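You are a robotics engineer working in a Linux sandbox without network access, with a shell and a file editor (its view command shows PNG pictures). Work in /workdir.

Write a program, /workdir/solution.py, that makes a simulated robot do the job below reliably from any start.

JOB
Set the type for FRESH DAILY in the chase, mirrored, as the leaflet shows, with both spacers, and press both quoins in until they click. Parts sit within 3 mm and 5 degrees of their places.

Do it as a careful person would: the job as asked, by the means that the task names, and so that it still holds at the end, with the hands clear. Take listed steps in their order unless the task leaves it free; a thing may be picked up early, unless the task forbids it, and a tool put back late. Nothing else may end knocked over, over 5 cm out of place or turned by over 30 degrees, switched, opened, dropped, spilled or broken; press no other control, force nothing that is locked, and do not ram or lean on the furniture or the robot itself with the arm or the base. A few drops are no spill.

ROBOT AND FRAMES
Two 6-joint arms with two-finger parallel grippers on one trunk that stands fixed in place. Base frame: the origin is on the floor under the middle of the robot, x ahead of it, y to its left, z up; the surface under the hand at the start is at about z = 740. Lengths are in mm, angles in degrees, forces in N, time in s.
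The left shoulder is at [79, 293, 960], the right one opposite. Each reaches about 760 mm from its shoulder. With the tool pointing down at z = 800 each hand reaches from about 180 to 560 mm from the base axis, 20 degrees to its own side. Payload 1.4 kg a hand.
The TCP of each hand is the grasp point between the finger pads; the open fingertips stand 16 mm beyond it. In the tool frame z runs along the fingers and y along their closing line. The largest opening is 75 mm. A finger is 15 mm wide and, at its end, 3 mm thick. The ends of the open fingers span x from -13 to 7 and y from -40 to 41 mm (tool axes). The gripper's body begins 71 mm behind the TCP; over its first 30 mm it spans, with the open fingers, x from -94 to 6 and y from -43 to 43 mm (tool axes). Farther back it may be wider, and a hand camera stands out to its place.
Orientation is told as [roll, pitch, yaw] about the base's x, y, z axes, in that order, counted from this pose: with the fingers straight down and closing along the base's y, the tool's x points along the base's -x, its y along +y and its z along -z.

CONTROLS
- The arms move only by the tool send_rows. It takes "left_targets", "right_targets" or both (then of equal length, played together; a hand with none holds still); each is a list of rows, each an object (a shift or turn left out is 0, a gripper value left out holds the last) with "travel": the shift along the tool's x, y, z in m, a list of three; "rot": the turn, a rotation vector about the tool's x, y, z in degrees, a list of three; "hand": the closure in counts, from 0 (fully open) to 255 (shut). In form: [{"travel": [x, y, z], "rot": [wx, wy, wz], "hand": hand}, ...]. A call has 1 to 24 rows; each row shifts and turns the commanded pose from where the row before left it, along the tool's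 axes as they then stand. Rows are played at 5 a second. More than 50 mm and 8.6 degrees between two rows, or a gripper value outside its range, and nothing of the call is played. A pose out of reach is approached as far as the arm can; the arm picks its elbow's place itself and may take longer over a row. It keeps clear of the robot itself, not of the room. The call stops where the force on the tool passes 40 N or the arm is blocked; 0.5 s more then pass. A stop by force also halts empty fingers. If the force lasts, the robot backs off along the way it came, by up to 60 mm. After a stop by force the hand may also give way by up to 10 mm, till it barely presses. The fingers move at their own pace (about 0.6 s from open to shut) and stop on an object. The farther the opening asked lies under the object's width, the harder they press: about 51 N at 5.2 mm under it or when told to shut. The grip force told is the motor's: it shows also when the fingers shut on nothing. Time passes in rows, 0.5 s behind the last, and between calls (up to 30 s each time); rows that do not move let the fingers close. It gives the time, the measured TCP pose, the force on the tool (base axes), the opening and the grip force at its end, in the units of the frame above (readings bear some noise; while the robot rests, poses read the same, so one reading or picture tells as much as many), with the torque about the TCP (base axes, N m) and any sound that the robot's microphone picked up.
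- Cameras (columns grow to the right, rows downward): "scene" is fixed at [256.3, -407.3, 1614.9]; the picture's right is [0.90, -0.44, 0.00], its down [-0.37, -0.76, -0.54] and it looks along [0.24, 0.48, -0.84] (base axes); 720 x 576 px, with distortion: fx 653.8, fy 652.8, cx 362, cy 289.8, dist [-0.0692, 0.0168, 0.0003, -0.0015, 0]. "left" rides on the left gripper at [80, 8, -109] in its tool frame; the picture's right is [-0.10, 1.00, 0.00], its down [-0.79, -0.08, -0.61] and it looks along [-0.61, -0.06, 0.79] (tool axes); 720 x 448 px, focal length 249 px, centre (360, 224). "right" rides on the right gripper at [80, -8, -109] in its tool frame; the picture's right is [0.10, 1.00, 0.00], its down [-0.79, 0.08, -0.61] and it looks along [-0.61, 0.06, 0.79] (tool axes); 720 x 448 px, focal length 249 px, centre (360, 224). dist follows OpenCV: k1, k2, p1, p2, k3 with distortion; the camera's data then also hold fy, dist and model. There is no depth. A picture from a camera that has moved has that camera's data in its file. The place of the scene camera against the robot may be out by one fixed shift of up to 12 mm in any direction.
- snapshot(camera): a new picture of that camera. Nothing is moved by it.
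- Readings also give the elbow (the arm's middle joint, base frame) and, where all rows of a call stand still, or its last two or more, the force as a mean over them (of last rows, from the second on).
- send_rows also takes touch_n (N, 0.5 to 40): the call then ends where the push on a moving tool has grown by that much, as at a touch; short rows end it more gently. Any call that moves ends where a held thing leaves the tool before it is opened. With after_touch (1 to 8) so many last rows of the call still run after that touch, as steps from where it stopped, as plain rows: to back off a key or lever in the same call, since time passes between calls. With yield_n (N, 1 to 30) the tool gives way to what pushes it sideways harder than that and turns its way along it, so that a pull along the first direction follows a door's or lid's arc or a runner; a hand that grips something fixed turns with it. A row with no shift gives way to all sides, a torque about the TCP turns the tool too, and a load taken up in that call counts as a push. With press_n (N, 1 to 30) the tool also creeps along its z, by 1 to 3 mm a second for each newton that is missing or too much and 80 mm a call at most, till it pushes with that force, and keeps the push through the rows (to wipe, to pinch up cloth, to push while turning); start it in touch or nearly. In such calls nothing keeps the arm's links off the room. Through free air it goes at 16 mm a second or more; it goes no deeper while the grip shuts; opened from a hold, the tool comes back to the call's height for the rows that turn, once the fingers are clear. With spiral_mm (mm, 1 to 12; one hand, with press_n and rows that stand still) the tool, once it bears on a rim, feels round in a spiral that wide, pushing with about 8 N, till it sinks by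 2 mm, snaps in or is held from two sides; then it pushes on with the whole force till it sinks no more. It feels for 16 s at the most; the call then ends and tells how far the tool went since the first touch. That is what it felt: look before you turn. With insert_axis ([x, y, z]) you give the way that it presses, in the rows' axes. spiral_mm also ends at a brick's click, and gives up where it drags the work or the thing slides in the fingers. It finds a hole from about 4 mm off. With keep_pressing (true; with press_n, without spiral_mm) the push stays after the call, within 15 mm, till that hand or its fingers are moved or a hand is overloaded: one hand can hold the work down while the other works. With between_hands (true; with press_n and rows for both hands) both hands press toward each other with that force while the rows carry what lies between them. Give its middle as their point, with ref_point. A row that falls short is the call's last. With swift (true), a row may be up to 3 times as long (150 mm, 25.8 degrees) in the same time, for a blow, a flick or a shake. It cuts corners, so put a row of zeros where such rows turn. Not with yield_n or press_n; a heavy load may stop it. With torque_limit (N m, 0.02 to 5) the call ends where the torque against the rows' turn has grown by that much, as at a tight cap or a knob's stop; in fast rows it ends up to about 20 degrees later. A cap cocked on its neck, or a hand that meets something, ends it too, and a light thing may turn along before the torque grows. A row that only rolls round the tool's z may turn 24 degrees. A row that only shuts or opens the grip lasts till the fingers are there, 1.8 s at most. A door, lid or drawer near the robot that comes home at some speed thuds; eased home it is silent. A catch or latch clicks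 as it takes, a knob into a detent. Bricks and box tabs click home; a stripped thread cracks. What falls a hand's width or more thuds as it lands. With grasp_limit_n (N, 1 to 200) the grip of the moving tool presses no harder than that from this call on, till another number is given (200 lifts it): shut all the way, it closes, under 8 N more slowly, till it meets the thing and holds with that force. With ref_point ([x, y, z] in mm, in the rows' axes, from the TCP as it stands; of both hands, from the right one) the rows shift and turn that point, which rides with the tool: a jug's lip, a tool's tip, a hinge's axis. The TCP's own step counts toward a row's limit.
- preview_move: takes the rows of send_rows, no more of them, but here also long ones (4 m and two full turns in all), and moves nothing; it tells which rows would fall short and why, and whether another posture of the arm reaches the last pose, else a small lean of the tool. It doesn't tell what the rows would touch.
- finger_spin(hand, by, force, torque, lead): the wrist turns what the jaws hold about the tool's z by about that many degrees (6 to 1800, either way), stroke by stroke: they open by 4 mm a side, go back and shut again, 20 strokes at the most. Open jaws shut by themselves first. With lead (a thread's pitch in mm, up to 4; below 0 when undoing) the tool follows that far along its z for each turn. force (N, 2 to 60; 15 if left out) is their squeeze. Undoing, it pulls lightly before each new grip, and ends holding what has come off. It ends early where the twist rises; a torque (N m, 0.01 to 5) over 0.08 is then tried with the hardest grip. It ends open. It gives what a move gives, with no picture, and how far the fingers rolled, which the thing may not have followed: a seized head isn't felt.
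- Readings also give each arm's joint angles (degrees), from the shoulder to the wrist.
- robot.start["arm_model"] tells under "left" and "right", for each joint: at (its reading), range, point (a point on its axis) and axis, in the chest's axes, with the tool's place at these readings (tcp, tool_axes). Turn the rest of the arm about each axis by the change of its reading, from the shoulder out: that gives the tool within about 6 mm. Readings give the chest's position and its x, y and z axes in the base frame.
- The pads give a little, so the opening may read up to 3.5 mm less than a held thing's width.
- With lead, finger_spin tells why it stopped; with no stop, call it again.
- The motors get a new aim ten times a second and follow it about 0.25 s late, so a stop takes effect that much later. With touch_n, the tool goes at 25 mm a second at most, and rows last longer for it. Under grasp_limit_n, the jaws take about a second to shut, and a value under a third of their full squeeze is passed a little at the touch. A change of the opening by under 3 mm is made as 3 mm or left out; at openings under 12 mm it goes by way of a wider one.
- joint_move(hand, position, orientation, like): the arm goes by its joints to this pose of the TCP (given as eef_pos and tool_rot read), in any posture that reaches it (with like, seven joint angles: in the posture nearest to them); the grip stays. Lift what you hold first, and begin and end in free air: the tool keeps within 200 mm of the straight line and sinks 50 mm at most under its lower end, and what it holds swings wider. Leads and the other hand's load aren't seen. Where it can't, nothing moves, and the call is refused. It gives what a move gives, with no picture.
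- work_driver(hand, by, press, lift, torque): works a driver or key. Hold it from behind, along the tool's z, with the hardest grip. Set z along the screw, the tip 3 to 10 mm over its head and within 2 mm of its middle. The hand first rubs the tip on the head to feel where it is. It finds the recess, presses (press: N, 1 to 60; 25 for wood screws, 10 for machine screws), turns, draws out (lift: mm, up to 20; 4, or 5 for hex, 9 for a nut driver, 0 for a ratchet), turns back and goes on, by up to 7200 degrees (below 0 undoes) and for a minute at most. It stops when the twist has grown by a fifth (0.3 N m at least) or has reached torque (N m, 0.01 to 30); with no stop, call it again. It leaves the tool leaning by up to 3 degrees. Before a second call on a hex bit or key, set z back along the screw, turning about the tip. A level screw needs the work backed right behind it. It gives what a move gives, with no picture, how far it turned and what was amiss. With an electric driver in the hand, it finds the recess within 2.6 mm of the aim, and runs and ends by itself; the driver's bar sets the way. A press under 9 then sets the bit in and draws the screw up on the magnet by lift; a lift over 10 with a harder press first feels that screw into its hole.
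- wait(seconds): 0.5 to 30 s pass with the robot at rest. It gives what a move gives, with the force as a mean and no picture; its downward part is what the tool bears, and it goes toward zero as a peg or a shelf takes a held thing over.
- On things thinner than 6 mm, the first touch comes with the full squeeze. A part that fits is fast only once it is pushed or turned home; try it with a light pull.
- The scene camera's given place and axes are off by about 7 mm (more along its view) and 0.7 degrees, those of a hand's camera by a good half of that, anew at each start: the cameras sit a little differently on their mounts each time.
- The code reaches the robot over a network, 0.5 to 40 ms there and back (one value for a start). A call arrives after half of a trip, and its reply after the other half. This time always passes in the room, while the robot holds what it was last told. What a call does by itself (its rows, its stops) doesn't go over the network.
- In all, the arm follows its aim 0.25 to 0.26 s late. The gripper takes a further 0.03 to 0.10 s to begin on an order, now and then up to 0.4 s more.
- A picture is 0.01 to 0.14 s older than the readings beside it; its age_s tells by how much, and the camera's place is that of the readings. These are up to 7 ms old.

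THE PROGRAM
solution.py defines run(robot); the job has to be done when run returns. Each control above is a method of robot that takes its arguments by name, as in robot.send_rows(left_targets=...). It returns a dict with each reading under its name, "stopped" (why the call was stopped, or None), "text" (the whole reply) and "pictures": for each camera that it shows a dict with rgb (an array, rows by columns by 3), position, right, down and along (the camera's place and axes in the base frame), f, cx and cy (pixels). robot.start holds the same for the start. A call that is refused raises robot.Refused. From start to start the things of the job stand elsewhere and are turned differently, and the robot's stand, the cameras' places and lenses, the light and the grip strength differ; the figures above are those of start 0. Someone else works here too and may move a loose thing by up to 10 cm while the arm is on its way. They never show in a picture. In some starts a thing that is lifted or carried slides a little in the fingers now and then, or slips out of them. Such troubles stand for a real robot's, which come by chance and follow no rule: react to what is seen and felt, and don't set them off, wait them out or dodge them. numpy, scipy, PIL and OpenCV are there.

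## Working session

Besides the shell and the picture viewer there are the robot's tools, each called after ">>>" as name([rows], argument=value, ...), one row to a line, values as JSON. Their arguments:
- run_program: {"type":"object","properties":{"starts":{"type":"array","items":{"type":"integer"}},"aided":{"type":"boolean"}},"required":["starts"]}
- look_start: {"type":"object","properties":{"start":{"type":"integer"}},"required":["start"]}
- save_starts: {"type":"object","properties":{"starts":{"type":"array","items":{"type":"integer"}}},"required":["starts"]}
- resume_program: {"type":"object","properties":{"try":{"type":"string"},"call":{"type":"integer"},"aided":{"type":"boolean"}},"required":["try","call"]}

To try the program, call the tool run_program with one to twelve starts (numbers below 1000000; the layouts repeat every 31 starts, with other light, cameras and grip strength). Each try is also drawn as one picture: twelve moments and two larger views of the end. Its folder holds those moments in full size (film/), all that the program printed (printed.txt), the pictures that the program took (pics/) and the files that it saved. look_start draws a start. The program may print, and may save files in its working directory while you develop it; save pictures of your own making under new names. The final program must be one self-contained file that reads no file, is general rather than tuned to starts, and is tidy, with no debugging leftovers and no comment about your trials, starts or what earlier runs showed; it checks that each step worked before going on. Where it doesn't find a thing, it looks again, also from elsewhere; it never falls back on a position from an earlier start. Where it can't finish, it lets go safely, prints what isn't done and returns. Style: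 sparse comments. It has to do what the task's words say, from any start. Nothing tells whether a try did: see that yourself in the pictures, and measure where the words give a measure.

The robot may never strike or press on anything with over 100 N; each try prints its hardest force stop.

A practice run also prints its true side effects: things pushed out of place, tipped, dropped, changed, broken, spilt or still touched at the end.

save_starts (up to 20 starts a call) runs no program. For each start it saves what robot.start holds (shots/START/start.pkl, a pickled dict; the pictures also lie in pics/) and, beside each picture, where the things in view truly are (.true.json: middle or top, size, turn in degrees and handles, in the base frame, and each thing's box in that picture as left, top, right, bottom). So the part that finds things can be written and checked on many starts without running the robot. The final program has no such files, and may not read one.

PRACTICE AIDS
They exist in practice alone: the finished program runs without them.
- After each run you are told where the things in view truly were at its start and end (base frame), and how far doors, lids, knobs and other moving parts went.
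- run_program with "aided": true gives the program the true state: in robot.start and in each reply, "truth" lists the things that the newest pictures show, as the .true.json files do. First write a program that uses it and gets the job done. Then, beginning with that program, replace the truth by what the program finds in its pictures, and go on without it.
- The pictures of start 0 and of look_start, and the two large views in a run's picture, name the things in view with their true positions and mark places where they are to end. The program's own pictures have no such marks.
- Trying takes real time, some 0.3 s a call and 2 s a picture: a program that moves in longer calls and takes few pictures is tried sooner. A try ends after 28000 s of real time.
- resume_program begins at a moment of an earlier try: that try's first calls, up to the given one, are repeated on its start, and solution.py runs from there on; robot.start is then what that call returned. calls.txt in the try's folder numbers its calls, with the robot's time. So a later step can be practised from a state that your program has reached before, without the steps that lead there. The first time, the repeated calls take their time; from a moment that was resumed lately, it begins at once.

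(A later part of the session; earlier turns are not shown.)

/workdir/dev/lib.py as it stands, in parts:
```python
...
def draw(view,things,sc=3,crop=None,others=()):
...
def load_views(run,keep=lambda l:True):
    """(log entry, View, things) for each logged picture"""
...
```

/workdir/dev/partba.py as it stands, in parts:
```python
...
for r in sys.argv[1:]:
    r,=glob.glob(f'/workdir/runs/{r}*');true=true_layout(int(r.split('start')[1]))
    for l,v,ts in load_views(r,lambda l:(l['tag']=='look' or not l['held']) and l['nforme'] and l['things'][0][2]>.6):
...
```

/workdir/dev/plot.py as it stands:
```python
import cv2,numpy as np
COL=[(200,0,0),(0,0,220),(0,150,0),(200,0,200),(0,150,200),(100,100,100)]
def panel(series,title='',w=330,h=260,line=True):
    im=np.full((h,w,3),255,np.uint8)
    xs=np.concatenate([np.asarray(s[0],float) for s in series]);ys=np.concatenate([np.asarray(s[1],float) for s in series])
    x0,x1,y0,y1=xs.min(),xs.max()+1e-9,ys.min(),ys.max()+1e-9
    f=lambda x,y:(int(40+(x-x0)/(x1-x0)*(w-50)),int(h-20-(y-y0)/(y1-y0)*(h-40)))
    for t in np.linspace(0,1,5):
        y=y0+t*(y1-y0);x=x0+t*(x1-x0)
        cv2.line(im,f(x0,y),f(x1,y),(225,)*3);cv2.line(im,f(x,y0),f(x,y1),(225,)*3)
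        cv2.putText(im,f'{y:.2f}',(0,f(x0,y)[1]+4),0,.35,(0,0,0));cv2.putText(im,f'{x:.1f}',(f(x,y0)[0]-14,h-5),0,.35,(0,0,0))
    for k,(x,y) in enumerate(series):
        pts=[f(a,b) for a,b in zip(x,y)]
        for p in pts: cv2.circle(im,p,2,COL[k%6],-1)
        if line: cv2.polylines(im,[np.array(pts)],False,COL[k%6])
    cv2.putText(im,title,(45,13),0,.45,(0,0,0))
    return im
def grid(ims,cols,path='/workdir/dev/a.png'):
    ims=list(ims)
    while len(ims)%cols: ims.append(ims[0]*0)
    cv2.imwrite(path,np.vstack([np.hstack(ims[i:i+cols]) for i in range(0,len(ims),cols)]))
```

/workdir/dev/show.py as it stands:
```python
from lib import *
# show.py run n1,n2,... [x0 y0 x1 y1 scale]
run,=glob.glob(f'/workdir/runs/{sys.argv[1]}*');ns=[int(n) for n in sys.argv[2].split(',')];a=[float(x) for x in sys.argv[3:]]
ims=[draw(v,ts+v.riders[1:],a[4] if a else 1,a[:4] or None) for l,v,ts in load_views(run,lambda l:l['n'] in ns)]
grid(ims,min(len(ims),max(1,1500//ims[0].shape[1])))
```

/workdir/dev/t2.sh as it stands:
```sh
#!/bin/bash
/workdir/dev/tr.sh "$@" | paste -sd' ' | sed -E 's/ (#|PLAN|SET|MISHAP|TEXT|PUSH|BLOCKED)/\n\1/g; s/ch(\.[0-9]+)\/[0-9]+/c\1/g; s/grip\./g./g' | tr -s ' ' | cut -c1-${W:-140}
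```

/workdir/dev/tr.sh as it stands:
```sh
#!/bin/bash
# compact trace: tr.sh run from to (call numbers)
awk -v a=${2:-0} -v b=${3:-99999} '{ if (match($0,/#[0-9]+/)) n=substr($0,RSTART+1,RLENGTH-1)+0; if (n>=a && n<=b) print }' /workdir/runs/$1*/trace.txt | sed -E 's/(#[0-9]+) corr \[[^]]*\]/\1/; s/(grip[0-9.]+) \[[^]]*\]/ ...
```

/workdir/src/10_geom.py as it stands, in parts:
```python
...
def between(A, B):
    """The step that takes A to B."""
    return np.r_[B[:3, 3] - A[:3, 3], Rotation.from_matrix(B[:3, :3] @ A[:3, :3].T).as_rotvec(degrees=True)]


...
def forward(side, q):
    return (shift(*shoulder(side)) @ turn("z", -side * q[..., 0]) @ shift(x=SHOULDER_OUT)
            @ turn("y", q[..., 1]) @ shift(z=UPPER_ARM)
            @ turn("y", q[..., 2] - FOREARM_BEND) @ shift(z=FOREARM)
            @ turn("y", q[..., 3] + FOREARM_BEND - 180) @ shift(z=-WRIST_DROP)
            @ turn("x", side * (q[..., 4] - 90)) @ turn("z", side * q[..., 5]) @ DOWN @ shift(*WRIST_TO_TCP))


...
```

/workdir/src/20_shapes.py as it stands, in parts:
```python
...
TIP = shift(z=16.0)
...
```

>>> run_program(starts=[0,21,29,25], aided=true)

```text
start 0: the program ran to its end; ended at 1320 s after 1288 calls; force stops 0; side effects: none; picture: runs/021_start0/film.png
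truly, at the start (base frame, mm): letter f block middle [613.0, -208.0, 754.0], turned 80.0 degrees; letter r block middle [339.0, 213.0, 754.0], turned -100.0 degrees; letter e block middle [622.0, -49.0, 754.0], turned 31.0 degrees; letter s block middle [632.0, 64.0, 754.0], turned 12.0 degrees; letter h block middle [553.0, 279.0, 754.0], turned 42.0 degrees; letter d block middle [382.0, 155.0, 754.0], turned -64.0 degrees; letter a block middle [453.0, 155.0, 754.0], turned 8.0 degrees; letter i block middle [350.0, -134.0, 754.0], turned 93.0 degrees; letter l block middle [606.0, 129.0, 754.0], turned -124.0 degrees; letter y block middle [341.0, 334.0, 754.0], turned 171.0 degrees; long spacer middle [450.0, -179.0, 746.0], turned -41.0 degrees; short spacer middle [497.0, 215.0, 746.0], turned -176.0 degrees; spring quoin middle [478.0, 86.0, 749.0], turned -72.0 degrees; spring quoin middle [367.0, -82.0, 749.0], turned 69.0 degrees; letter t block middle [420.0, 207.0, 754.0], turned -96.0 degrees; letter p block middle [345.0, -198.0, 754.0], turned -90.0 degrees
truly, at the end (base frame, mm): letter f block middle [568.0, -63.0, 762.0], turned -90.0 degrees; letter r block middle [568.0, -39.0, 762.0], turned -90.0 degrees; letter e block middle [568.0, -14.0, 762.0], turned -90.0 degrees; letter s block middle [568.0, 10.0, 762.0], turned -90.0 degrees; letter h block middle [568.0, 37.0, 762.0], turned 90.0 degrees; letter d block middle [512.0, -61.0, 762.0], turned -90.0 degrees; letter a block middle [512.0, -32.0, 762.0], turned -90.0 degrees; letter i block middle [512.0, -10.0, 762.0], turned 90.0 degrees; letter l block middle [512.0, 9.0, 762.0], turned -90.0 degrees; letter y block middle [512.0, 36.0, 762.0], turned -89.0 degrees; long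 spacer middle [541.0, -8.0, 754.0], turned -90.0 degrees; short spacer middle [540.0, -81.0, 754.0], turned -90.0 degrees; spring quoin middle [517.0, -98.0, 760.0], turned 90.0 degrees; spring quoin middle [567.0, -98.0, 760.0], turned -90.0 degrees; letter p block middle [345.0, -198.0, 754.0], turned -90.0 degrees; letter t block middle [420.0, 207.0, 754.0], turned -96.0 degrees
Trying again: short spacer would not go in
Trying again: short spacer would not go in
Trying again: long spacer was not gripped by its faces
Trying again: long spacer was not gripped by its faces
Trying again: the picture does not show what it should
Not done: quoin is off its place
cpu 117

start 21: the program ran to its end; ended at 895 s after 839 calls; force stops 0; side effects: none; picture: runs/021_start21/film.png
truly, at the start (base frame, mm): letter f block middle [380.0, 95.0, 754.0], turned -93.0 degrees; letter r block middle [497.0, 185.0, 754.0], turned -70.0 degrees; letter e block middle [388.0, -160.0, 754.0], turned 106.0 degrees; letter s block middle [277.0, 77.0, 754.0], turned 82.0 degrees; letter h block middle [545.0, -3.0, 754.0], turned -1.0 degrees; letter d block middle [246.0, -3.0, 754.0], turned 124.0 degrees; letter a block middle [522.0, 101.0, 754.0], turned -80.0 degrees; letter i block middle [465.0, -288.0, 754.0], turned -100.0 degrees; letter l block middle [233.0, 139.0, 754.0], turned 162.0 degrees; letter y block middle [359.0, 318.0, 754.0], turned 44.0 degrees; long spacer middle [306.0, -103.0, 746.0], turned -86.0 degrees; short spacer middle [546.0, -216.0, 746.0], turned -5.0 degrees; spring quoin middle [539.0, -108.0, 749.0], turned 47.0 degrees; spring quoin middle [342.0, 149.0, 749.0], turned 172.0 degrees; letter t block middle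 [320.0, 207.0, 754.0], turned -96.0 degrees; letter p block middle [245.0, -198.0, 754.0], turned -90.0 degrees
truly, at the end (base frame, mm): letter f block middle [468.0, -63.0, 762.0], turned -90.0 degrees; letter r block middle [468.0, -39.0, 762.0], turned -90.0 degrees; letter e block middle [468.0, -14.0, 762.0], turned -90.0 degrees; letter s block middle [468.0, 10.0, 762.0], turned 90.0 degrees; letter h block middle [468.0, 36.0, 762.0], turned -90.0 degrees; letter d block middle [413.0, -60.0, 762.0], turned -90.0 degrees; letter a block middle [413.0, -32.0, 762.0], turned -90.0 degrees; letter i block middle [412.0, -10.0, 762.0], turned -89.0 degrees; letter l block middle [413.0, 9.0, 762.0], turned -89.0 degrees; letter y block middle [413.0, 35.0, 762.0], turned -89.0 degrees; long spacer middle [441.0, -8.0, 754.0], turned -90.0 degrees; short spacer middle [441.0, -81.0, 754.0], turned -90.0 degrees; spring quoin middle [417.0, -98.0, 760.0], turned -90.0 degrees; spring quoin middle [463.0, -98.0, 760.0], turned 90.0 degrees; letter t block middle [320.0, 207.0, 754.0], turned -96.0 degrees; letter p block middle [245.0, -198.0, 754.0], turned -90.0 degrees
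Trying again: the fingers cannot get there
Trying again: the fingers cannot get there
Trying again: the fingers cannot get there
Trying again: the fingers cannot get there
cpu 75

start 29: the program ran to its end; ended at 1382 s after 1366 calls; force stops 0; side effects: type quoin1 is still touched; picture: runs/021_start29/film.png
truly, at the start (base frame, mm): letter f block middle [518.0, -232.0, 754.0], turned 30.0 degrees; letter r block middle [684.0, -1.0, 754.0], turned -6.0 degrees; letter e block middle [446.0, -237.0, 754.0], turned -146.0 degrees; letter s block middle [383.0, 163.0, 754.0], turned -130.0 degrees; letter h block middle [471.0, -98.0, 754.0], turned -92.0 degrees; letter d block middle [403.0, 22.0, 754.0], turned -104.0 degrees; letter a block middle [577.0, 163.0, 754.0], turned -166.0 degrees; letter i block middle [669.0, -199.0, 754.0], turned -18.0 degrees; letter l block middle [575.0, 246.0, 754.0], turned 117.0 degrees; letter y block middle [645.0, 129.0, 754.0], turned 95.0 degrees; long spacer middle [506.0, 27.0, 746.0], turned -154.0 degrees; short spacer middle [482.0, -343.0, 746.0], turned 50.0 degrees; spring quoin middle [364.0, -175.0, 749.0], turned 86.0 degrees; spring quoin middle [359.0, -364.0, 749.0], turned -157.0 degrees; letter t block middle [470.0, 107.0, 754.0], turned -96.0 degrees; letter p block middle [395.0, -298.0, 754.0], turned -90.0 degrees
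truly, at the end (base frame, mm): letter f block middle [618.0, -163.0, 762.0], turned -90.0 degrees; letter r block middle [618.0, -139.0, 762.0], turned -90.0 degrees; letter e block middle [618.0, -114.0, 762.0], turned -90.0 degrees; letter s block middle [618.0, -90.0, 762.0], turned -90.0 degrees; letter h block middle [618.0, -63.0, 762.0], turned -90.0 degrees; letter d block middle [562.0, -160.0, 762.0], turned -90.0 degrees; letter a block middle [563.0, -132.0, 762.0], turned -90.0 degrees; letter i block middle [564.0, -109.0, 762.0], turned -90.0 degrees; letter l block middle [563.0, -91.0, 762.0], turned -90.0 degrees; letter y block middle [564.0, -64.0, 762.0], turned -90.0 degrees; long spacer middle [591.0, -108.0, 754.0], turned -90.0 degrees; short spacer middle [590.0, -181.0, 754.0], turned 90.0 degrees; spring quoin middle [443.0, -141.0, 752.0], turned -151.0 degrees; spring quoin middle [375.0, -356.0, 824.0], turned -151.0 degrees; letter p block middle [395.0, -298.0, 754.0], turned -90.0 degrees; green work t-shirt middle [635.0, 503.0, 781.0], its own corners (two of the hem, then the upper outer ends) [[499.0, 547.0, 742.0], [635.0, 521.0, 741.0], [549.0, 426.0, 743.0], [565.0, 581.0, 741.0]], the middle of its top edge [774.0, 494.0, 749.0], 13% lying open
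 commanded pose is now the measured one
Trying again: the fingers cannot get there
Trying again: the fingers cannot get there
Trying again: the fingers cannot get there
Trying again: the fingers cannot get there
Trying again: the picture does not show what it should
Trying again: there is no way to move quoin
Trying again: there is no way to move quoin
Trying again: there is no way to move quoin
Trying again: there is no way to move quoin
Trying again: there is no way to move quoin
Trying again: there is no way to move quoin
Trying again: there is no way to move quoin
Trying again: there is no way to move quoin
Trying again: there is no way to move quoin
Trying again: there is no way to move quoin
Trying again: there is no way to move quoin
Trying again: there is no way to move quoin
Trying again: there is no way to move quoin
Trying again: there is no way to move quoin
Trying again: there is no way to move quoin
Trying again: there is no way to move quoin
Trying again: there is no way to move quoin
Trying again: there is no way to move quoin
Trying again: there is no way to move quoin
Trying again: there is no way to move quoin
Trying again: there is no way to move quoin
Trying again: there is no way to move quoin
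Trying again: there is no way to move quoin
Trying again: there is no way to move quoin
Trying again: there is no way to move quoin
Trying again: there is no way to move quoin
Trying again: there is no way to move quoin
Trying again: there is no way to move quoin
Trying again: there is no way to move quoin
Trying again: there is no way to move quoin
Trying again: there is no way to move quoin
Trying again: there is no way to move quoin
Trying again: there is no way to move quoin
Trying again: there is no way to move quoin
Trying again: there is no way to move quoin
Trying again: there is no way to move quoin
Trying again: there is no way to move quoin
Trying again: there is no way to move quoin
Trying again: there is no way to move quoin
Trying again: there is no way to move quoin
Trying again: there is no way to move quoin
Trying again: there is no way to move quoin
Trying again: there is no way to move quoin
Trying again: there is no way to move quoin
Trying again: there is no way to move quoin
Trying again: there is no way to move quoin
Trying again: there is no way to move quoin
Trying again: there is no way to move quoin
The right hand is not clear: there is no way to move quoin
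Not done: quoin is not set
Not done: quoin is not set
cpu 174

start 25: the program ran to its end; ended at 1641 s after 1649 calls; force stops 0; side effects: none; picture: runs/021_start25/film.png
truly, at the start (base frame, mm): letter f block middle [576.0, -123.0, 754.0], turned -18.0 degrees; letter r block middle [396.0, 418.0, 754.0], turned -40.0 degrees; letter e block middle [296.0, -147.0, 754.0], turned 25.0 degrees; letter s block middle [306.0, 361.0, 754.0], turned 118.0 degrees; letter h block middle [309.0, 228.0, 754.0], turned -94.0 degrees; letter d block middle [235.0, 194.0, 754.0], turned 57.0 degrees; letter a block middle [524.0, 24.0, 754.0], turned 5.0 degrees; letter i block middle [221.0, 33.0, 754.0], turned -38.0 degrees; letter l block middle [357.0, 122.0, 754.0], turned 17.0 degrees; letter y block middle [490.0, 290.0, 754.0], turned 3.0 degrees; long spacer middle [310.0, 72.0, 746.0], turned -90.0 degrees; short spacer middle [430.0, 213.0, 746.0], turned -124.0 degrees; spring quoin middle [392.0, -104.0, 749.0], turned -45.0 degrees; spring quoin middle [333.0, -34.0, 749.0], turned -106.0 degrees; letter t block middle [320.0, 307.0, 754.0], turned -96.0 degrees; letter p block middle [245.0, -98.0, 754.0], turned -90.0 degrees
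truly, at the end (base frame, mm): letter f block middle [468.0, 37.0, 762.0], turned -90.0 degrees; letter r block middle [468.0, 61.0, 762.0], turned -90.0 degrees; letter e block middle [468.0, 86.0, 762.0], turned -90.0 degrees; letter s block middle [468.0, 110.0, 762.0], turned 90.0 degrees; letter h block middle [468.0, 137.0, 762.0], turned -90.0 degrees; letter d block middle [412.0, 40.0, 762.0], turned -90.0 degrees; letter a block middle [413.0, 68.0, 762.0], turned -90.0 degrees; letter i block middle [413.0, 91.0, 762.0], turned -90.0 degrees; letter l block middle [413.0, 110.0, 762.0], turned -90.0 degrees; letter y block middle [412.0, 136.0, 762.0], turned -90.0 degrees; long spacer middle [441.0, 92.0, 754.0], turned -90.0 degrees; short spacer middle [440.0, 19.0, 754.0], turned -90.0 degrees; spring quoin middle [463.0, 2.0, 760.0], turned -90.0 degrees; spring quoin middle [417.0, 2.0, 760.0], turned -90.0 degrees; letter p block middle [245.0, -98.0, 754.0], turned -90.0 degrees
Trying again: long spacer was not gripped by its faces
Trying again: long spacer was not gripped by its faces
Trying again: the picture does not show what it should
Trying again: long spacer was not gripped by its faces
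Trying again: the picture does not show what it should
Trying again: Y would not go in
Trying again: quoin would not go in
Trying again: quoin would not go in
Trying again: quoin would not go in
Trying again: quoin would not go in
cpu 178
```

```bash
cd /workdir; rm -f .gitignore; mkdir -p bak; cp -r src bak/021; cat > dev/sum.sh <<'E'
#!/bin/bash
# one line a step
/workdir/dev/tr.sh "$@" | grep "STATE\|PLAN\|MISHAP\|PUSH\|BLOCKED\|TEXT\|SEEK\|FALLEN\|REFIT" | sed -E 's/.*PUSH.*/P/; s/.*BLOCKED.*/B/; s/.*REFIT (.).*/r\1/; s/.*TEXT ([0-9]+) .*heard: ([a-z]+).*/<\2>/; s/.*TEXT ([0-9]+) (.{0,70}).*/<\1 \2>/; s/.*MISHAP in (.{0,60}).*/!! \1/; s/ from \[([-0-9]+)[.0-9]* ([-0-9]*)[.0-9]* [^]]*\] to \[([-0-9]+)[.0-9]* ([-0-9]*)[.0-9]* [^]]*\]/ \1,\2>\3,\4/g; s/PLAN //; s/ tilt / /g; s/right /r/g; s/left /l/g; s/\/0//g' | paste -sd' ' | sed 's/STATE /\n/g' | uniq | cut -c1-${W:-200}
E
chmod +x dev/sum.sh; for s in 0 25 29; do dev/sum.sh 021_start$s; done
```

```text
2 
22 short spacer lw14 0>0 484,218>360,40 ; rw14 10>10 360,40>538,-76 
51 short spacer rw14 10>10 357,39>538,-76 !! step short spacer would not go in 
166 short spacer rw14 6/7>-1 546,-73>420,-250 ; rw14 10>10 420,-250>538,-76 
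184 short spacer rw14 10>10 418,-251>538,-76 B !! step short spacer would not go in 
294 
306 short spacer rw14 10>10 373,17>538,-76 
359 long spacer rw18 -12/8>-20 450,-176>535,-3 !! step long spacer was not gripped by its faces 
378 long spacer rw18 -12/8>-20 450,-177>535,-3 !! step long spacer was not gripped by its faces 
400 
400 long spacer rw18 -20>-20 450,-176>535,-3 
440 F rw22 27>27 615,-201>430,-160 ; rw36 -20>-20 430,-160>565,-57 
465 F rw36 -20>-20 430,-161>565,-57 
503 R rw36 34>34 327,212>564,-32 rs rl rR 
555 E rw36 41>41 619,-41>380,-270 ; rw36 -20>-20 380,-270>563,-7 
590 E rw36 -20>-20 378,-270>563,-7 rs rl rR 
649 S lw36 48>48 625,72>562,16 !! track the picture does not show what it should rs rl rF 
683 S lw36 56>56 562,16>562,16 rs rS 
713 P P rs rR rS 
734 H lw28 27>27 539,284>561,42 rs rl rF rR 
783 P P rs rl rF rR rE 
819 D rw27 20>20 371,154>509,-56 rl 
862 A lw36 0>0 443,157>330,0 ; rw36 20>20 330,0>508,-27 
891 A rw36 20>20 327,3>508,-27 
938 I rw15 20>20 349,-135>508,-5 
997 P P rl 
1017 L lw22 27>27 597,136>507,13 rl rI 
1064 Y lw30 20>20 325,333>506,40 rs rL 
1096 P P rs 
1120 quoin rw38 41>-37/12 365,-82>380,-270 ; rw38 -20>-20 380,-270>561,-92 
1150 quoin rw38 -20>-20 382,-272>561,-92 P <snap> P rl 
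1189 
1189 quoin lw38 41>-37/12 470,90>320,0 ; rw38 10>10 320,0>515,-93 
1230 quoin rw38 10>10 320,-1>515,-93 P <snap> P <pop> rs rq 
1284

2 
22 SEEK short spacer None FALLEN 54 ('short spacer', array([449.9, 204.6, 745.6]), array([-., ., 1.]), np.float64(.75), 671) 
54 short spacer lw14 10/2>10 449,204>449,10 
95 P P 
116 long spacer lw18 0>0 322,70>453,83 rl 
153 F rw22 20/8>20 576,-136>478,26 B rl rF 
210 
210 R lw36 10>10 425,410>479,51 rs rl 
248 P P rs rl 
270 E lw36 10/8>10 297,-147>480,76 rs rl rE 
316 S lw36 10>10 332,357>481,100 rs rl 
365 P P rs 
388 SEEK short spacer [450.5 10.2 754.4] FALLEN 400 ('short spacer', array([449.4, 9.9, 754.4]), array([-., ., 1.]), np.float64(.71), 195) 
400 
400 P P rs 
421 P P rs 
450 P P rs 
479 
479 !! step long spacer was not gripped by its faces rF rs 
506 
512 SEEK long spacer [466.1 77.9 754.4] FALLEN 525 ('long spacer', array([605.1, -38.9, 799.7]), array([-.1, .9, .5]), np.float64(.66), 205) 
525 
525 P P rF 
559 long spacer lw18 60/30>0 605,-38>440,390 ; lw18 -36>-36 440,390>453,83 !! step long spacer was not gripped by its faces 
595 P P 
626 long spacer rw18 40/30>70 605,-38>500,-120 ; lw18 54>-36 500,-120>453,83 !! track the picture does not show what it should 
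640 long spacer lw18 60/30>0 605,-38>440,390 ; lw18 -36>-36 440,390>453,83 !! step long spacer was not gripped by its faces 
678 long spacer rw18 40/30>70 605,-38>500,-120 ; lw18 54>-36 500,-120>453,83 !! track the picture does not show what it should 
692 SEEK long spacer [605.1 -39 799.7] FALLEN 701 ('long spacer', array([450.6, 82 , 754.4]), array([-., -., 1.]), np.float64(.65), 288) 
701 H lw36 0>0 329,226>483,127 rs rl 
746 P P rl rH 
767 D lw36 0>0 254,196>422,32 
820 A lw36 26/16>10 533,10>424,61 
872 I lw36 -10>-10 230,36>425,83 rs 
907 L lw36 10>10 371,117>426,102 rs 
948 
948 Y lw36 10>10 512,279>427,128 !! step Y would not go in rs 
1056 Y lw36 10/1>10 426,129>427,128 
1076 quoin rw38 -30>48/12 393,-106>390,-110 ; rw38 10>10 390,-110>471,-7 
1107 quoin rw38 10>10 390,-111>471,-7 !! step quoin would not go in rs 
1214 quoin rw38 8>8 468,-9>471,-7 !! step quoin would not go in 
1304 
1316 
1316 P P rs rI rL 
1337 
1337 quoin rw18 10>10 447,-131>471,-7 P <snap> P rs 
1370 quoin lw38 41>-37/12 330,37>330,40 ; rw38 10>10 330,40>425,-5 
1401 quoin rw38 10>10 329,39>425,-5 !! step quoin would not go in 
1504 quoin rw38 7/1>7 423,-7>425,-5 !! step quoin would not go in 
1594 
1606 quoin rw18 10>10 424,-93>425,-5 P <snap> P rq 
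1645

2 
22 short spacer rw14 10>10 483,-333>591,-172 
76 long spacer rw18 18/8>10/12 506,36>590,-98 !! step long spacer was not gripped by its faces 
103 
103 long spacer rw18 10>10/12 511,27>590,-98 !! step long spacer would not go in 
208 long spacer rw19 11/10>13/8 590,-99>590,-98 
230 !! step the fingers cannot get there 
234 !! step the fingers cannot get there 
238 F rw36 0>0 518,-222>520,-270 ; rw22 27>27 520,-270>618,-153 
266 F rw22 27>27 520,-271>618,-153 rl 
305 SEEK R None FALLEN 336 ('R', array([685 , 9.2, 753.8]), array([., -., 1.]), np.float64(.65), 522) 
336 R lw36 54>54 685,9>390,-100 ; rw26 27>27 390,-100>618,-129 
369 R rw26 27>27 390,-102>618,-129 rl 
409 E rw24 27>27 447,-228>618,-104 rl rE 
450 S rw24 27/16>27 383,171>618,-79 !! step S was not gripped by its faces 
478 S rw24 27/16>27 383,172>618,-79 <507 stopped in row 3 (rhand): the held thing lthe tool; the comma> !! play stopped in row 3 (rhand): the held thing lthe  rs rE 
514 SEEK S [629.4 -63.9 793.1] FALLEN 523 ('S', array([623.1, -74.1, 767.7]), array([.4, 0 , .9]), np.float64(.76), 283) 
523 S rw24 53/27>27 623,-74>618,-79 rs rS 
562 P P rs rS 
583 H rw28 34>34 472,-88>618,-53 rs 
626 P P rs rl 
646 D rw27 10>10 403,31>563,-151 rl 
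687 A lw36 20>20 576,172>380,0 ; rw36 -10>-10 380,0>563,-122 
715 A rw36 -10>-10 380,>563,-122 
774 I rw36 41>41 669,-189>430,-220 ; rw36 -10>-10 430,-220>563,-99 
803 SEEK I None 
822 I rw36 -10>-10 432,-219>563,-99 rs 
872 L lw22 20>20 575,254>400,0 ; rw36 -20>-20 400,0>563,-80 
906 L rw36 -20>-20 400,1>563,-80 
955 Y lw30 41>41 645,138>450,-130 ; rw36 -10>-10 450,-130>563,-54 
985 Y rw36 -10>-10 448,-128>563,-54 
1060 !! step the fingers cannot get there 
1064 !! step the fingers cannot get there 
1068 !! step the fingers cannot get there 
1072 !! step the fingers cannot get there 
1076 
1081 SEEK short spacer [595 -181.3 754.4] FALLEN 1090 ('short spacer', array([590.3, -172.6, 754.4]), array([., ., 1.]), np.float64(.74), 150) 
1090 P P rY rs 
1113 quoin rw38 -30>48/12 365,-167>450,-130 ; rw18 20>20 450,-130>614,-188 
1151 quoin rw38 -22/8>48/12 362,-350>370,-350 ; rw18 20>20 370,-350>614,-188 !! track the picture does not show what it should 
1178 quoin  !! step there is no way to move quoin 
1182 quoin  !! step there is no way to move quoin 
1186 quoin  !! step there is no way to move quoin 
1190 quoin  !! step there is no way to move quoin 
1194 quoin  !! step there is no way to move quoin 
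1198 quoin  !! step there is no way to move quoin 
1202 quoin  !! step there is no way to move quoin 
1206 quoin  !! step there is no way to move quoin 
1210 quoin  !! step there is no way to move quoin 
1214 quoin  !! step there is no way to move quoin 
1218 quoin  !! step there is no way to move quoin 
1222 quoin  !! step there is no way to move quoin 
1226 quoin  !! step there is no way to move quoin 
1230 quoin  !! step there is no way to move quoin 
1234 quoin  !! step there is no way to move quoin 
1238 quoin  !! step there is no way to move quoin 
1242 quoin  !! step there is no way to move quoin 
1246 quoin  !! step there is no way to move quoin 
1250 quoin  !! step there is no way to move quoin 
1254 quoin  !! step there is no way to move quoin 
1258 quoin  !! step there is no way to move quoin 
1262 quoin  !! step there is no way to move quoin 
1266 quoin  !! step there is no way to move quoin 
1270 quoin  !! step there is no way to move quoin 
1274 quoin  !! step there is no way to move quoin 
1278 quoin  !! step there is no way to move quoin 
1282 quoin  !! step there is no way to move quoin 
1286 quoin  !! step there is no way to move quoin 
1290 quoin  !! step there is no way to move quoin 
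1294 quoin  !! step there is no way to move quoin 
1298 quoin  !! step there is no way to move quoin 
1302 quoin  !! step there is no way to move quoin 
1306 quoin  !! step there is no way to move quoin 
1310 quoin  !! step there is no way to move quoin 
1314 quoin  !! step there is no way to move quoin 
1318 quoin  !! step there is no way to move quoin 
1322 quoin  !! step there is no way to move quoin 
1326 quoin  !! step there is no way to move quoin 
1330 quoin  !! step there is no way to move quoin 
1334 quoin  !! step there is no way to move quoin 
1338 quoin  !! step there is no way to move quoin 
1342 quoin  !! step there is no way to move quoin 
1346 quoin  !! step there is no way to move quoin 
1350 quoin  !! step there is no way to move quoin 
1354 quoin  !! step there is no way to move quoin 
1358 quoin  !! step there is no way to move quoin 
1362 quoin  !! step there is no way to move quoin 
1366 quoin  !! step there is no way to move quoin
```

```bash
cd /workdir; W=150 dev/t2.sh 021_start0 1168 1290 | sed -E 's/^SET .* (q\[.* q\[.*|q\[.*)/SET \1/' | awk '!/^#1(19|20|21|22|23)/' | cut -c1-150; dev/tr.sh 021_start0 | grep ^SET | tail -4 | sed -E 's/ l\[.* Y\[[^]]*\][0-9]//'
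```

```text
#1169 c.72 g.69 at [23.9 -69.4 17.2 .5 -.5 .4] jog [0 1.3 0 0 0 0] [0 1 0 0 0 .] 
#1171 c.74 g.73 at [21.1 -70 9 .6 .4 .4] jog [0 .7 0 0 0 0] [-.1 .3 0 0 0 0] 
#1173 c.73 g.75 at [20.1 -70.2 6 .8 .7 .3] jog [0 .5 0 -1.1 .1 .3] [0 .5 0 -.7 .3 .2] 
#1175 c.81 g.74 at [20.9 -70.9 .4 .6 .9 0] jog [0 0 0 -.6 -.2 0] [0 0 -.1 -.8 -.2 .1] 
#1177 c.84 g.76 at [24.8 -69.9 1.3 1.2 .2 0] jog [0 0 0 .3 -.1 -.1] [0 0 0 .5 0 -.1] 
#1179 c.81 g.76 at [22.9 -70.2 1 1.3 .6 0] steer miss .6 [.3 .3 1 -1.3 -.6 0] 
PUSH [0 0 -14.] read [-3.8 .3 16.2] moved [-3.4 -1.6 -8 -.9 .9 0] 
TEXT 1182 None ["right joints allow a turn about the tool's z of: [10.0, -50.0]", 'heard: snap'] 
PUSH [0 0 -22.] read [2.6 .2 23.1] moved [-5.6 -2.1 -10.6 -1 1.3 .2] 
#1189 look right t=1202 corr [.2 -1.3 -.3 -.4 .2 0] P7 c7 n 3 REFIT long spacer .29/4 [-.1 19.2 .2] [.8 19.6 .6]
SET s[-.8 -53.2 .3]8 l[.9 19.6 .4]9 F[28.4 -34.8 .3]9 R[28.1 -10.8 .6]9 E[28.1 14.5 .3]8 S[27.8 38.2 2.1]9 H[27.6 65.1 .2]0 D[-28.2 -32.6 .1]9 A[-28.4
PLAN quoin left w38 tilt 41/0>-37/12 from [470.1 90.3 749] to [320 0 753.6] ; right w38 tilt 10/0>10/0 from [320 0 752.] to [515.5 -93.7 760] 
PLAN quoin right w38 tilt 10/0>10/0 from [320.7 -1.3 752] to [515.5 -93.7 760] 
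#1240 c.97 steer miss .4 [-.9 .1 -1 -.2 0 .2] 
#1242 c.99 jog [0 -.2 0 0 -.2 .1] [-.1 -.1 0 0 -.1 -.1] 
#1244 c.99 jog [0 -.2 0 0 0 .4] [0 0 0 0 0 .3] 
#1246 c.98 jog [0 -.2 0 0 -.1 0] [0 -.1 0 0 -.2 0] 
#1248 c.98 steer miss 1.2 [-.3 -.4 1.2 -.3 0 .5] 
#1252 look right t=1282 corr [-.4 .2 1.4 0 .1 -.1] c9 n 2 g.61 at [-21.4 -71.1 44.1 .3 0 -.2] 
#1254 c.95 g.79 at [-24 -72.3 15.1 0 .2 -.1] steer miss 1.0 [.7 2.5 2.9 0 -.2 .1] jog [0 0 0 -.5 -.7 0] [-.1 0 0 -.2 -.6 0] 
#1256 c.91 g.80 at [-23.6 -71.2 14.8 .3 .1 -.1] jog [0 0 0 0 -.6 -1.7] [-.1 -.1 0 .1 -.7 -1.6] 
#1258 c.86 g.80 at [-23.3 -69.1 14.9 .9 .1 1.5] jog [0 0 0 0 .1 -.2] [0 .1 0 0 .2 -.1] 
#1260 c.87 g.79 at [-23.1 -69 14.9 .9 .1 1.7] jog [0 0 0 0 .1 0] [-.1 0 0 0 .1 0] 
#1262 c.90 g.79 at [-22.8 -69.5 14.9 .8 0 1.7] jog [0 1.1 0 0 0 0] [0 .7 0 -.1 -.1 0] 
#1264 c.94 g.82 at [-24.5 -69.9 9.9 .8 .5 1.7] jog [0 0 0 -.6 .4 1.5] [0 -.1 0 -.5 .2 1.3] 
#1266 c.91 g.82 at [-23.1 -69.5 9.9 .8 .2 .6] jog [0 0 0 0 .1 -.2] [0 0 0 .1 0 -.2] 
#1268 c.92 g.82 at [-22.9 -69.6 9.9 .9 .2 .6] jog [0 0 0 0 .1 0] [0 0 0 0 .1 0] 
#1270 c.90 g.83 at [-22.7 -69.7 10 .8 .2 .6] jog [0 .7 0 0 0 0] [0 .7 0 -.1 -.3 0] 
#1272 c.93 g.74 at [-24.8 -69.7 4.3 .8 .8 .6] jog [0 .3 0 -.6 .3 .5] [0 .2 -.1 -.7 .3 .5] 
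#1274 c.95 g.72 at [-22.7 -69.7 2.6 .8 .4 .2] steer miss .4 [-.5 -.3 -.6 -.8 -.5 -.2] 
PUSH [0 0 -14.] read [-2.5 -.7 16.4] moved [-3.1 .4 -5.6 0 .7 .1] 
TEXT 1277 None ["right joints allow a turn about the tool's z of: [190.0, -50.0]", 'heard: snap'] 
PUSH [0 0 -22.] read [-1.5 -.3 23.5] moved [-4 0 -8.1 -.1 .9 .1] 
TEXT 1280 None ["right joints allow a turn about the tool's z of: [190.0, -50.0]", 'heard: pop'] 
#1284 look right t=1310 corr [.7 -.8 .1 -.1 -.1 -.3] c9 n 2 REFIT short spacer .48/27 [-.8 -53.2 .3] [-1.1 -53.9 -.3] REFIT quoin .13/43 [23 -70.3 -.4
SET s[-1.1 -54 -.2]8 l[1 19.1 .2]9 F[28.1 -34.6 .3]7 R[27.9 -10.8 .6]9 E[27.8 14.7 .3]8 S[27.8 38.1 2.3]7 H[27.5 65.4 .2]8 D[-28.3 -32.3 .1]9 A[-28.3 
#1287 look right t=1315 corr [-.8 -.6 -1.8 .1 .1 0] T8 c10 n 2
SET s[-.6 -53.5 -.4]10 l[.9 19.2 .5]10 F[28.2 -34.7 .2]8 R[27.9 -10.8 .5]8 E[28.1 14.5 .3]8 S[27.7 38.2 2.3]7 H[27.6 65.3 .3]8 D[-28 -32.5 .2]8 A[-28.
SET s[.2 -53.5 .3]6
SET s[-.8 -53.2 .3]8 q[23 -70.3 -.4]8
SET s[-1.1 -54 -.2]8 q[27.1 -69.2 0]9 q[-23.2 -69.7 .3]10
SET s[-.6 -53.5 -.4]10 q[27.4 -69.3 -.2]9 q[-22.4 -70.1 .2]9
```

```bash
cd /workdir/dev; cat > t.py <<'E'
from lib import *
L=pickle.load(open('../runs/021_start0/log.pkl','rb'));V=L['V']
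print([(l['n'],l['opening'],l['held'] and l['held'][0]) for a,l in zip(V,V[1:]) if abs(a['opening']-l['opening'])>.6 and l['n']>930])
for n,a,q0,c,q1,neu,fr,F in L['J']:
    if 1272<n<1284: print(n,between(forward(-1,q0)@TIP,forward(-1,q1)@TIP),'dq',q1-q0,F)
for l in V:
    if 1270<l['n']: print(l['n'],[(t['centre'],t['yaw'],t['tilt']) for t in l['truth'][0] if 'quoin' in t['name']])
E
python3 t.py; cd ..; python3 dev/show.py 021_start0 1274,1284 240 110 480 310 3
```

```text
[(938, 74.7, None), (947, 29.2, None), (953, 13.7, 'I'), (997, 75.1, None), (1003, 0.0, None), (1017, 74.7, None), (1026, 35.9, None), (1036, 21.1, 'L'), (1064, 75.1, None), (1073, 44.0, None), (1080, 28.9, 'Y'), (1096, 74.7, None), (1102, 0.0, None), (1120, 75.1, None), (1129, 52.2, None), (1140, 36.6, 'quoin'), (1150, 74.7, None), (1159, 51.8, None), (1165, 37.0, 'quoin'), (1189, 75.1, None), (1199, 51.4, None), (1214, 36.6, 'quoin'), (1230, 74.7, None), (1240, 52.2, None), (1252, 37.0, 'quoin'), (1284, 75.1, None)]
1273 [ 2.79  0.46 -1.11  0.01 -0.59 -0.52] dq [ 0.   0.2 -0.1 -0.7  0.3  0.5] [-4.3  -1.3   0.2  -0.02  0.1   0.  ]
1275 [-3.32  0.44 -5.6   0.    0.67  0.13] dq [ 0.1  0.4  0.5 -0.3 -0.3  0. ] [-2.5  -0.7  16.4  -0.04  0.07 -0.05]
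1276 [ 2.9  -0.28  4.3   0.08 -0.63 -0.12] dq [-0.1 -0.4 -0.2  0.   0.2  0. ] [-4.1  -0.6   1.9   0.05 -0.08  0.  ]
1277 [-4.29 -0.04 -8.12 -0.13  0.94  0.13] dq [ 0.1  0.7  0.5 -0.3 -0.3  0. ] [-1.5  -0.3  23.5  -0.06  0.08 -0.04]
1278 [ 3.52  0.64  6.84  0.08 -0.85 -0.03] dq [ 0.  -0.6 -0.4  0.2  0.3  0. ] [-5.3  -2.5   1.2  -0.08 -0.31  0.02]
1279 [0. 0. 0. 0. 0. 0.] dq [0. 0. 0. 0. 0. 0.] [-7.5  -3.7   0.2  -0.09 -0.26 -0.02]
1280 [ 2.1   0.31  0.96 -0.   -0.45 -0.02] dq [ 0.   0.  -0.2 -0.2  0.2  0. ] [-5.8  -1.    0.4   0.05 -0.1   0.03]
1281 [-1.73 -1.24 38.83 -0.49  0.75  0.09] dq [ 0.  -1.7 -5.7  8.3  0.1 -0.1] [-0.2   0.   -4.1   0.04 -0.14  0.01]
1282 [ 0.52 -0.72 -0.84 -0.    0.   -0.1 ] dq [-0.1  0.1  0.  -0.1  0.   0. ] [-2.1   0.1  -1.3   0.04 -0.02  0.  ]
1283 [-0.36  0.8   0.   -0.   -0.    0.1 ] dq [0.1 0.  0.  0.  0.  0. ] [ 1.4  -0.4   0.1   0.02  0.04  0.02]
1272 [([515.0, -98.0, 764.0], 91.0, 1), ([563.0, -98.0, 760.0], -90.0, 0)]
1274 [([517.0, -98.0, 763.0], 90.0, 1), ([563.0, -98.0, 760.0], -90.0, 0)]
1284 [([517.0, -98.0, 760.0], 90.0, 0), ([567.0, -98.0, 760.0], -90.0, 0)]
1287 [([517.0, -98.0, 760.0], 90.0, 0), ([567.0, -98.0, 760.0], -90.0, 0)]
```

View /workdir/dev/a.png

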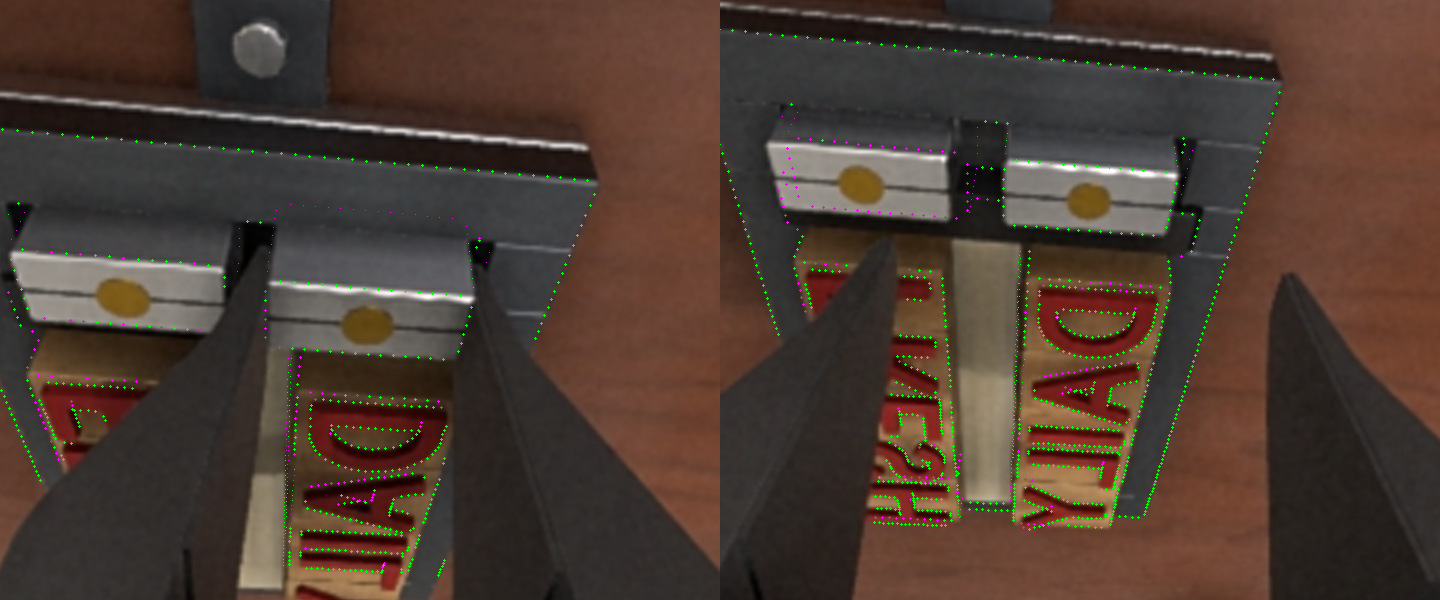

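```bash
cd /workdir; W=130 dev/t2.sh 021_start0 70 125 | cut -c1-130; echo; W=130 dev/t2.sh 021_start25 1118 1160
```

```text
#70 c.90 jog [0 -.2 0 -.1 0 .2] [0 0 -.1 0 0 .2] 
#72 c.91 jog [0 -.2 0 0 0 0] [-.1 -.3 0 0 0 0] 
#74 c.90 steer miss .6 [-.1 .1 -.6 .2 .1 .2] 
#78 look right t=97 corr [2.7 1.1 2.7 .6 -.2 .2] q6 F8 S7 L8 c9 n 15 g.66 at [3.1 -54.7 42.1 .3 .2 .1] 
#80 c.93 g.59 at [-.5 -57.5 15.4 -.1 .3 .1] jog [0 -.3 0 -.2 -.7 .1] [-.2 -.2 0 -.1 -.9 0] 
#82 c.93 g.63 at [-.8 -55.5 15.3 .6 .5 .2] steer miss .9 [.7 2.1 2.7 -.5 -.5 -.2] jog [0 0 0 -.8 -.5 .2] [0 .1 0 -.2 -.4 .4] 
#84 c.93 g.63 at [-.9 -53.2 15.6 1.1 .5 -.2] jog [0 0 0 -.7 .2 -.2] [0 0 0 -.6 .1 -.1] 
#86 c.93 g.60 at [1.7 -52.3 15.9 1.3 0 0] jog [0 0 0 0 .1 0] [0 0 0 -.1 .1 0] 
#88 c.93 g.59 at [2.3 -52.1 16 1.4 -.2 0] jog [0 0 0 0 .1 -.1] [0 0 0 0 .1 -.1] 
#90 c.92 g.57 at [2.6 -52.4 16 1.3 -.2 0] jog [0 1.2 0 0 0 0] [0 .9 -.2 0 -.1 0] 
#92 c.92 g.64 at [1.1 -53.1 10.7 1 -.8 0] jog [0 0 0 .2 0 0] [0 -.1 0 0 0 0] 
#94 c.92 g.63 at [1.3 -53.1 10.8 1 -1 0] jog [0 .2 0 .2 0 0] [0 0 0 .1 0 0] 
#96 c.92 g.63 at [1.2 -53.1 10.9 1 -1 0] jog [0 .2 0 .2 0 0] [0 0 -.1 0 0 0] 
#98 c.92 g.63 at [1.3 -53.1 10.8 1 -1 .1] jog [0 .2 0 .2 -.1 0] [0 .2 -.9 .6 0 0] 
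#100 c.92 g.60 at [2.7 -52.7 13.3 1 -1.6 0] jog [0 .2 0 .4 -.1 0] [0 .9 -.9 .9 0 -.1] 
#102 c.91 g.61 at [.8 -53.6 9.7 .6 -1.8 .1] jog [0 .7 0 0 0 0] [0 .6 -.3 0 0 0] 
#104 c.93 g.58 at [.9 -53.5 7 .6 -1.8 .1] jog [0 .3 0 0 -.1 .1] [-.1 -.1 0 0 0 0] 
#106 c.92 g.60 at [.9 -53.5 8.1 .6 -3.4 0] jog [0 .5 0 0 -.2 .1] [0 .2 0 -.1 0 .1] 
#108 c.92 g.61 at [.9 -53.5 8.1 .6 -3.9 -.1] jog [0 .6 0 0 -.2 0] [.1 .5 -.4 .2 0 0] 
#110 c.92 g.54 at [.4 -53.5 5.5 .4 -4 -.1] jog [0 .7 0 -.2 -.1 0] [-.1 0 -.1 -.1 -.1 0] 
#112 c.92 g.58 at [.5 -53.5 5.3 .5 -4.2 0] jog [0 .7 0 -.2 -.1 0] [0 0 0 0 0 .] 
#114 c.92 g.56 at [.7 -53.5 6.3 .5 -5.5 -.1] jog [0 .9 0 -.3 -.1 0] [0 0 0 0 0 .] 
#116 c.92 g.59 at [.7 -53.5 6.6 .5 -5.9 -.2] jog [0 3.9 -6.3 5 -.2 -.1] [.1 3.2 -6.3 5 -.1 -.2] 
#118 c.93 g.59 at [1.6 -53.1 7 -.2 -5.5 -.1] jog [0 .8 0 0 -.1 0] [-.1 .1 -.1 -.1 0 0] 
#120 c.93 g.59 at [1.6 -53.1 7 -.1 -5.7 -.1] jog [0 .9 0 0 -.2 0] [0 .3 -.6 .5 0 0] 
#122 c.92 g.57 at [1.6 -53.1 7 -.2 -5.7 -.1] jog [0 .9 0 0 -.2 0] [0 .1 -.2 .2 0 0] 
#124 c.92 g.60 at [1.6 -53.1 7 -.2 -5.7 -.1] jog [0 .9 0 0 -.2 0] [.1 .2 -.3 .2 0 0]


#1118 c.94 steer miss .3 [-.7 .4 -.1 -.4 0 0] 
#1120 c.96 jog [0 .3 0 .3 -.3 0] [-.1 0 0 0 -.2 0] 
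#1122 c.96 jog [0 0 0 .5 -.2 .1] [0 0 0 .6 0 .1] 
#1124 c.97 steer miss 1.1 [.2 .7 -1.1 -.2 -.5 .2] 
#1128 look right t=1202 corr [1.7 -3.1 .4 -.3 -.5 -.4] q6 q4 c9 n 4 g.70 at [26.8 -70.5 45.7 2 -.7 -.6] 
#1130 c.92 g.74 at [23.9 -71.3 16.9 .1 .1 -.1] steer miss .6 [-.6 1.4 1.1 -.1 -.1 .1] jog [0 0 0 0 -.9 -1.5] [0 .1 .7 0 -.6 -1.4] 
#1132 c.93 g.73 at [21.6 -72.6 11.9 .1 .8 1.2] jog [0 0 0 -1 0 1.9] [-.1 0 .2 -1.8 -.1 1.7] 
#1134 c.93 g.79 at [25.4 -68 11.1 1 -.1 -.2] jog [0 0 0 .6 0 -.4] [0 0 0 .5 .1 -.5] 
#1136 c.86 g.79 at [24.2 -69.1 11.2 .7 .1 .2] jog [0 0 0 0 .2 1.2] [0 -.2 .8 -.4 .3 1] 
#1138 c.94 g.77 at [22.3 -71.2 8.8 .3 .4 -.7] jog [0 0 0 0 -.4 -2] [0 .1 0 .1 -.3 -2.1] 
#1140 c.92 g.75 at [23.3 -70.6 8.5 .6 .3 1.2] jog [0 0 0 0 -.2 -.2] [.1 0 -.1 0 -.1 -.2] 
#1142 c.92 g.75 at [23.3 -70.3 8.5 .8 .3 1.5] jog [0 0 0 0 -.1 .1] [0 0 -.4 .1 0 0] 
#1144 c.89 g.78 at [25 -69 10.5 1 0 1.5] jog [0 0 0 0 .2 2.5] [0 0 0 -.1 .3 2.5] 
#1146 c.91 g.79 at [23.6 -69.4 10.8 .7 .1 -.8] jog [0 .7 0 0 0 0] [.1 .3 .1 -.1 0 .1] 
#1148 c.93 g.80 at [22.8 -69.8 8.7 .5 .4 -1.1] jog [0 0 0 0 0 -.6] [-.1 -.1 -.1 .1 -.1 -.3] 
#1150 c.92 g.80 at [22.9 -69.8 8.6 .5 .3 -.8] jog [0 0 0 0 0 -.4] [0 0 0 0 .1 -.5] 
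#1152 c.93 g.79 at [23.3 -69.8 8.7 .6 .2 -.2] jog [0 .7 0 0 0 0] [0 .1 .1 -.1 0 0] 
#1154 c.92 g.79 at [23.3 -69.8 8.6 .6 .2 -.2] jog [0 0 0 0 0 .1] [0 -.1 -.1 .1 0 0] 
#1156 c.93 g.79 at [23.3 -69.8 8.6 .6 .2 -.3] jog [0 .7 0 0 0 0] [0 .1 .1 -.1 0 0] 
#1158 c.89 g.79 at [23.3 -69.7 8.4 .7 .2 -.3] jog [0 0 0 0 0 .1] [0 -.1 -.1 .1 0 0] 
#1160 c.93 g.79 at [23.3 -69.7 8.6 .6 .2 -.3] jog [0 0 0 0 0 .1] [0 0 0 0 0 .1]
```

```bash
cd /workdir; W=130 dev/t2.sh 021_start0 363 400 | grep -v "^SET\|PLAN" | cut -c1-120; W=130 dev/t2.sh 021_start29 455 512 | grep -v "^SET\|PLAN"| cut -c1-120; sed -n '370,376p' runs/021_start0/calls.txt; python3 dev/show.py 021_start0 372,378 200 90 520 330 2.2
```

```text
#364 look right t=322 corr [3.5 1.7 2.8 .3 .1 .1] l10 E8 c10 n 16 
#368 c.94 steer miss .2 [.4 -.5 -.2 -.2 .3 -.2] 
#370 c.92 steer miss .7 [.5 -.7 .7 -.3 -.3 -.1] 
MISHAP in step long spacer was not gripped by its faces 
#378 look right t=335 corr [.3 -1.1 1.5 -.3 .4 -.3] l10 E8 c10 n 16 STATE 378
#384 look right t=348 corr [-.3 -1.8 -2.7 .4 .3 -.2] A8 T7 I9 q6 l10 q7 c9 n 15 
#388 c.88 steer miss .3 [-.8 .6 -.8 -.4 .2 0] 
#390 c.82 jog [.5 0 0 0 .6 .6] [.5 -.1 0 0 .3 .5] 
#392 c.83 steer miss .7 [.3 -.8 .7 .3 .2 -.1] 
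MISHAP in step long spacer was not gripped by its faces 
#400 look right t=362 corr [-1.1 .7 .1 -.2 .3 0] A8 T7 I8 q6 l10 q6 c9 n 15 STATE 400 STATE 400

#456 look right t=452 corr [5.2 -4.2 -3.5 -.4 -.9 0] S8 c0 n 11 
#460 c.00 jog [0 .4 0 .3 -.6 -.5] [0 .3 0 .2 -.5 -.5] 
#462 c.00 steer miss .5 [-.4 -1.1 1.1 .4 -.4 .5] 
#464 c.00 jog [0 .3 0 0 .1 0] [0 0 .1 -.2 0 .1] 
#466 c.00 jog [0 0 0 .6 .2 -.3] [0 0 -.1 1.2 .2 -.4] 
#468 c.00 jog [0 0 0 -.5 0 0] [0 0 0 -.6 0 0] 
#470 c.00 steer miss 1.3 [-.1 .4 -1.3 .2 .3 0] 
MISHAP in step S was not gripped by its faces 
#478 look right t=469 corr [-4.4 -10.5 .1 .9 -.1 0] S8 c0 n 11 STATE 478
#484 look right t=479 corr [-.9 -2.1 -1.7 .3 -.6 1.1] T8 D8 S8 c7 n 11 
#488 c.60 steer miss 1.0 [-1.6 2.7 1.1 .3 .1 .1] 
#490 c.62 jog [0 0 0 .3 -.8 0] [0 -.2 0 .3 -.8 0] 
#492 c.81 steer miss .5 [.3 0 -.5 0 -.7 0] 
#496 look right t=492 corr [1.7 2.4 14.7 1 -1.9 0] Y8 I7 c8 n 10 g.30 at [26.6 37 64.9 .7 -.8 -.3] 
#498 c.87 g.31 at [21.5 39.6 25.4 -.5 1.5 .2] 
#500 c.87 g.35 at [28.5 41.4 34.7 0 -.2 0] steer miss .5 [-.9 .9 -.7 0 .2 0] 
#502 c.84 g.36 at [29.6 42.1 19.9 -.2 -.2 .2] steer miss .7 [-2 -1.2 -1.9 .2 .2 -.2] jog [0 0 0 .5 .7 0] [0 -.3 1.3 -.6 
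#504 c.85 g.32 at [28.5 41.9 16.8 -.4 .1 .2] jog [0 0 0 .4 .7 0] [.1 -.1 -.9 1 .5 0] 
#506 c.88 g.32 at [28.2 41 23.1 -.6 -.2 .1] 
TEXT 507 stopped in row 3 (right hand): the held thing left the tool; the commanded pose is now the measured one ["right
MISHAP in play stopped in row 3 (right hand): the held thing left the tool; the commanded pose is now the measured one
370 327.7 s snapshot
371 328.5 s send_rows
372 329.4 s send_rows
373 330.2 s send_rows
374 331.1 s send_rows
375 333.1 s send_rows
376 333.8 s send_rows
```

```bash
cd /workdir; cat > dev/show2.py <<'E'
from lib import *
# show2.py scale x0 y0 x1 y1 run:n1,n2 run:n ...
a=[float(x) for x in sys.argv[1:6]];ims=[]
for s in sys.argv[6:]:
    r,ns=s.split(':');run,=glob.glob(f'/workdir/runs/{r}');ns=[int(n) for n in ns.split(',')]
    for l,v,ts in load_views(run,lambda l:l['n'] in ns):
        im=draw(v,ts+v.riders[1:],a[0],a[1:]).copy();cv2.putText(im,str(l['n']),(5,20),0,.6,(255,255,0),2);ims.append(im)
grid(ims,min(len(ims),max(1,1500//ims[0].shape[1])))
E
python3 dev/show2.py 2 240 110 480 310 021_start0:370,392 021_start29:470,492,496,506
```

```text
(no output)
```

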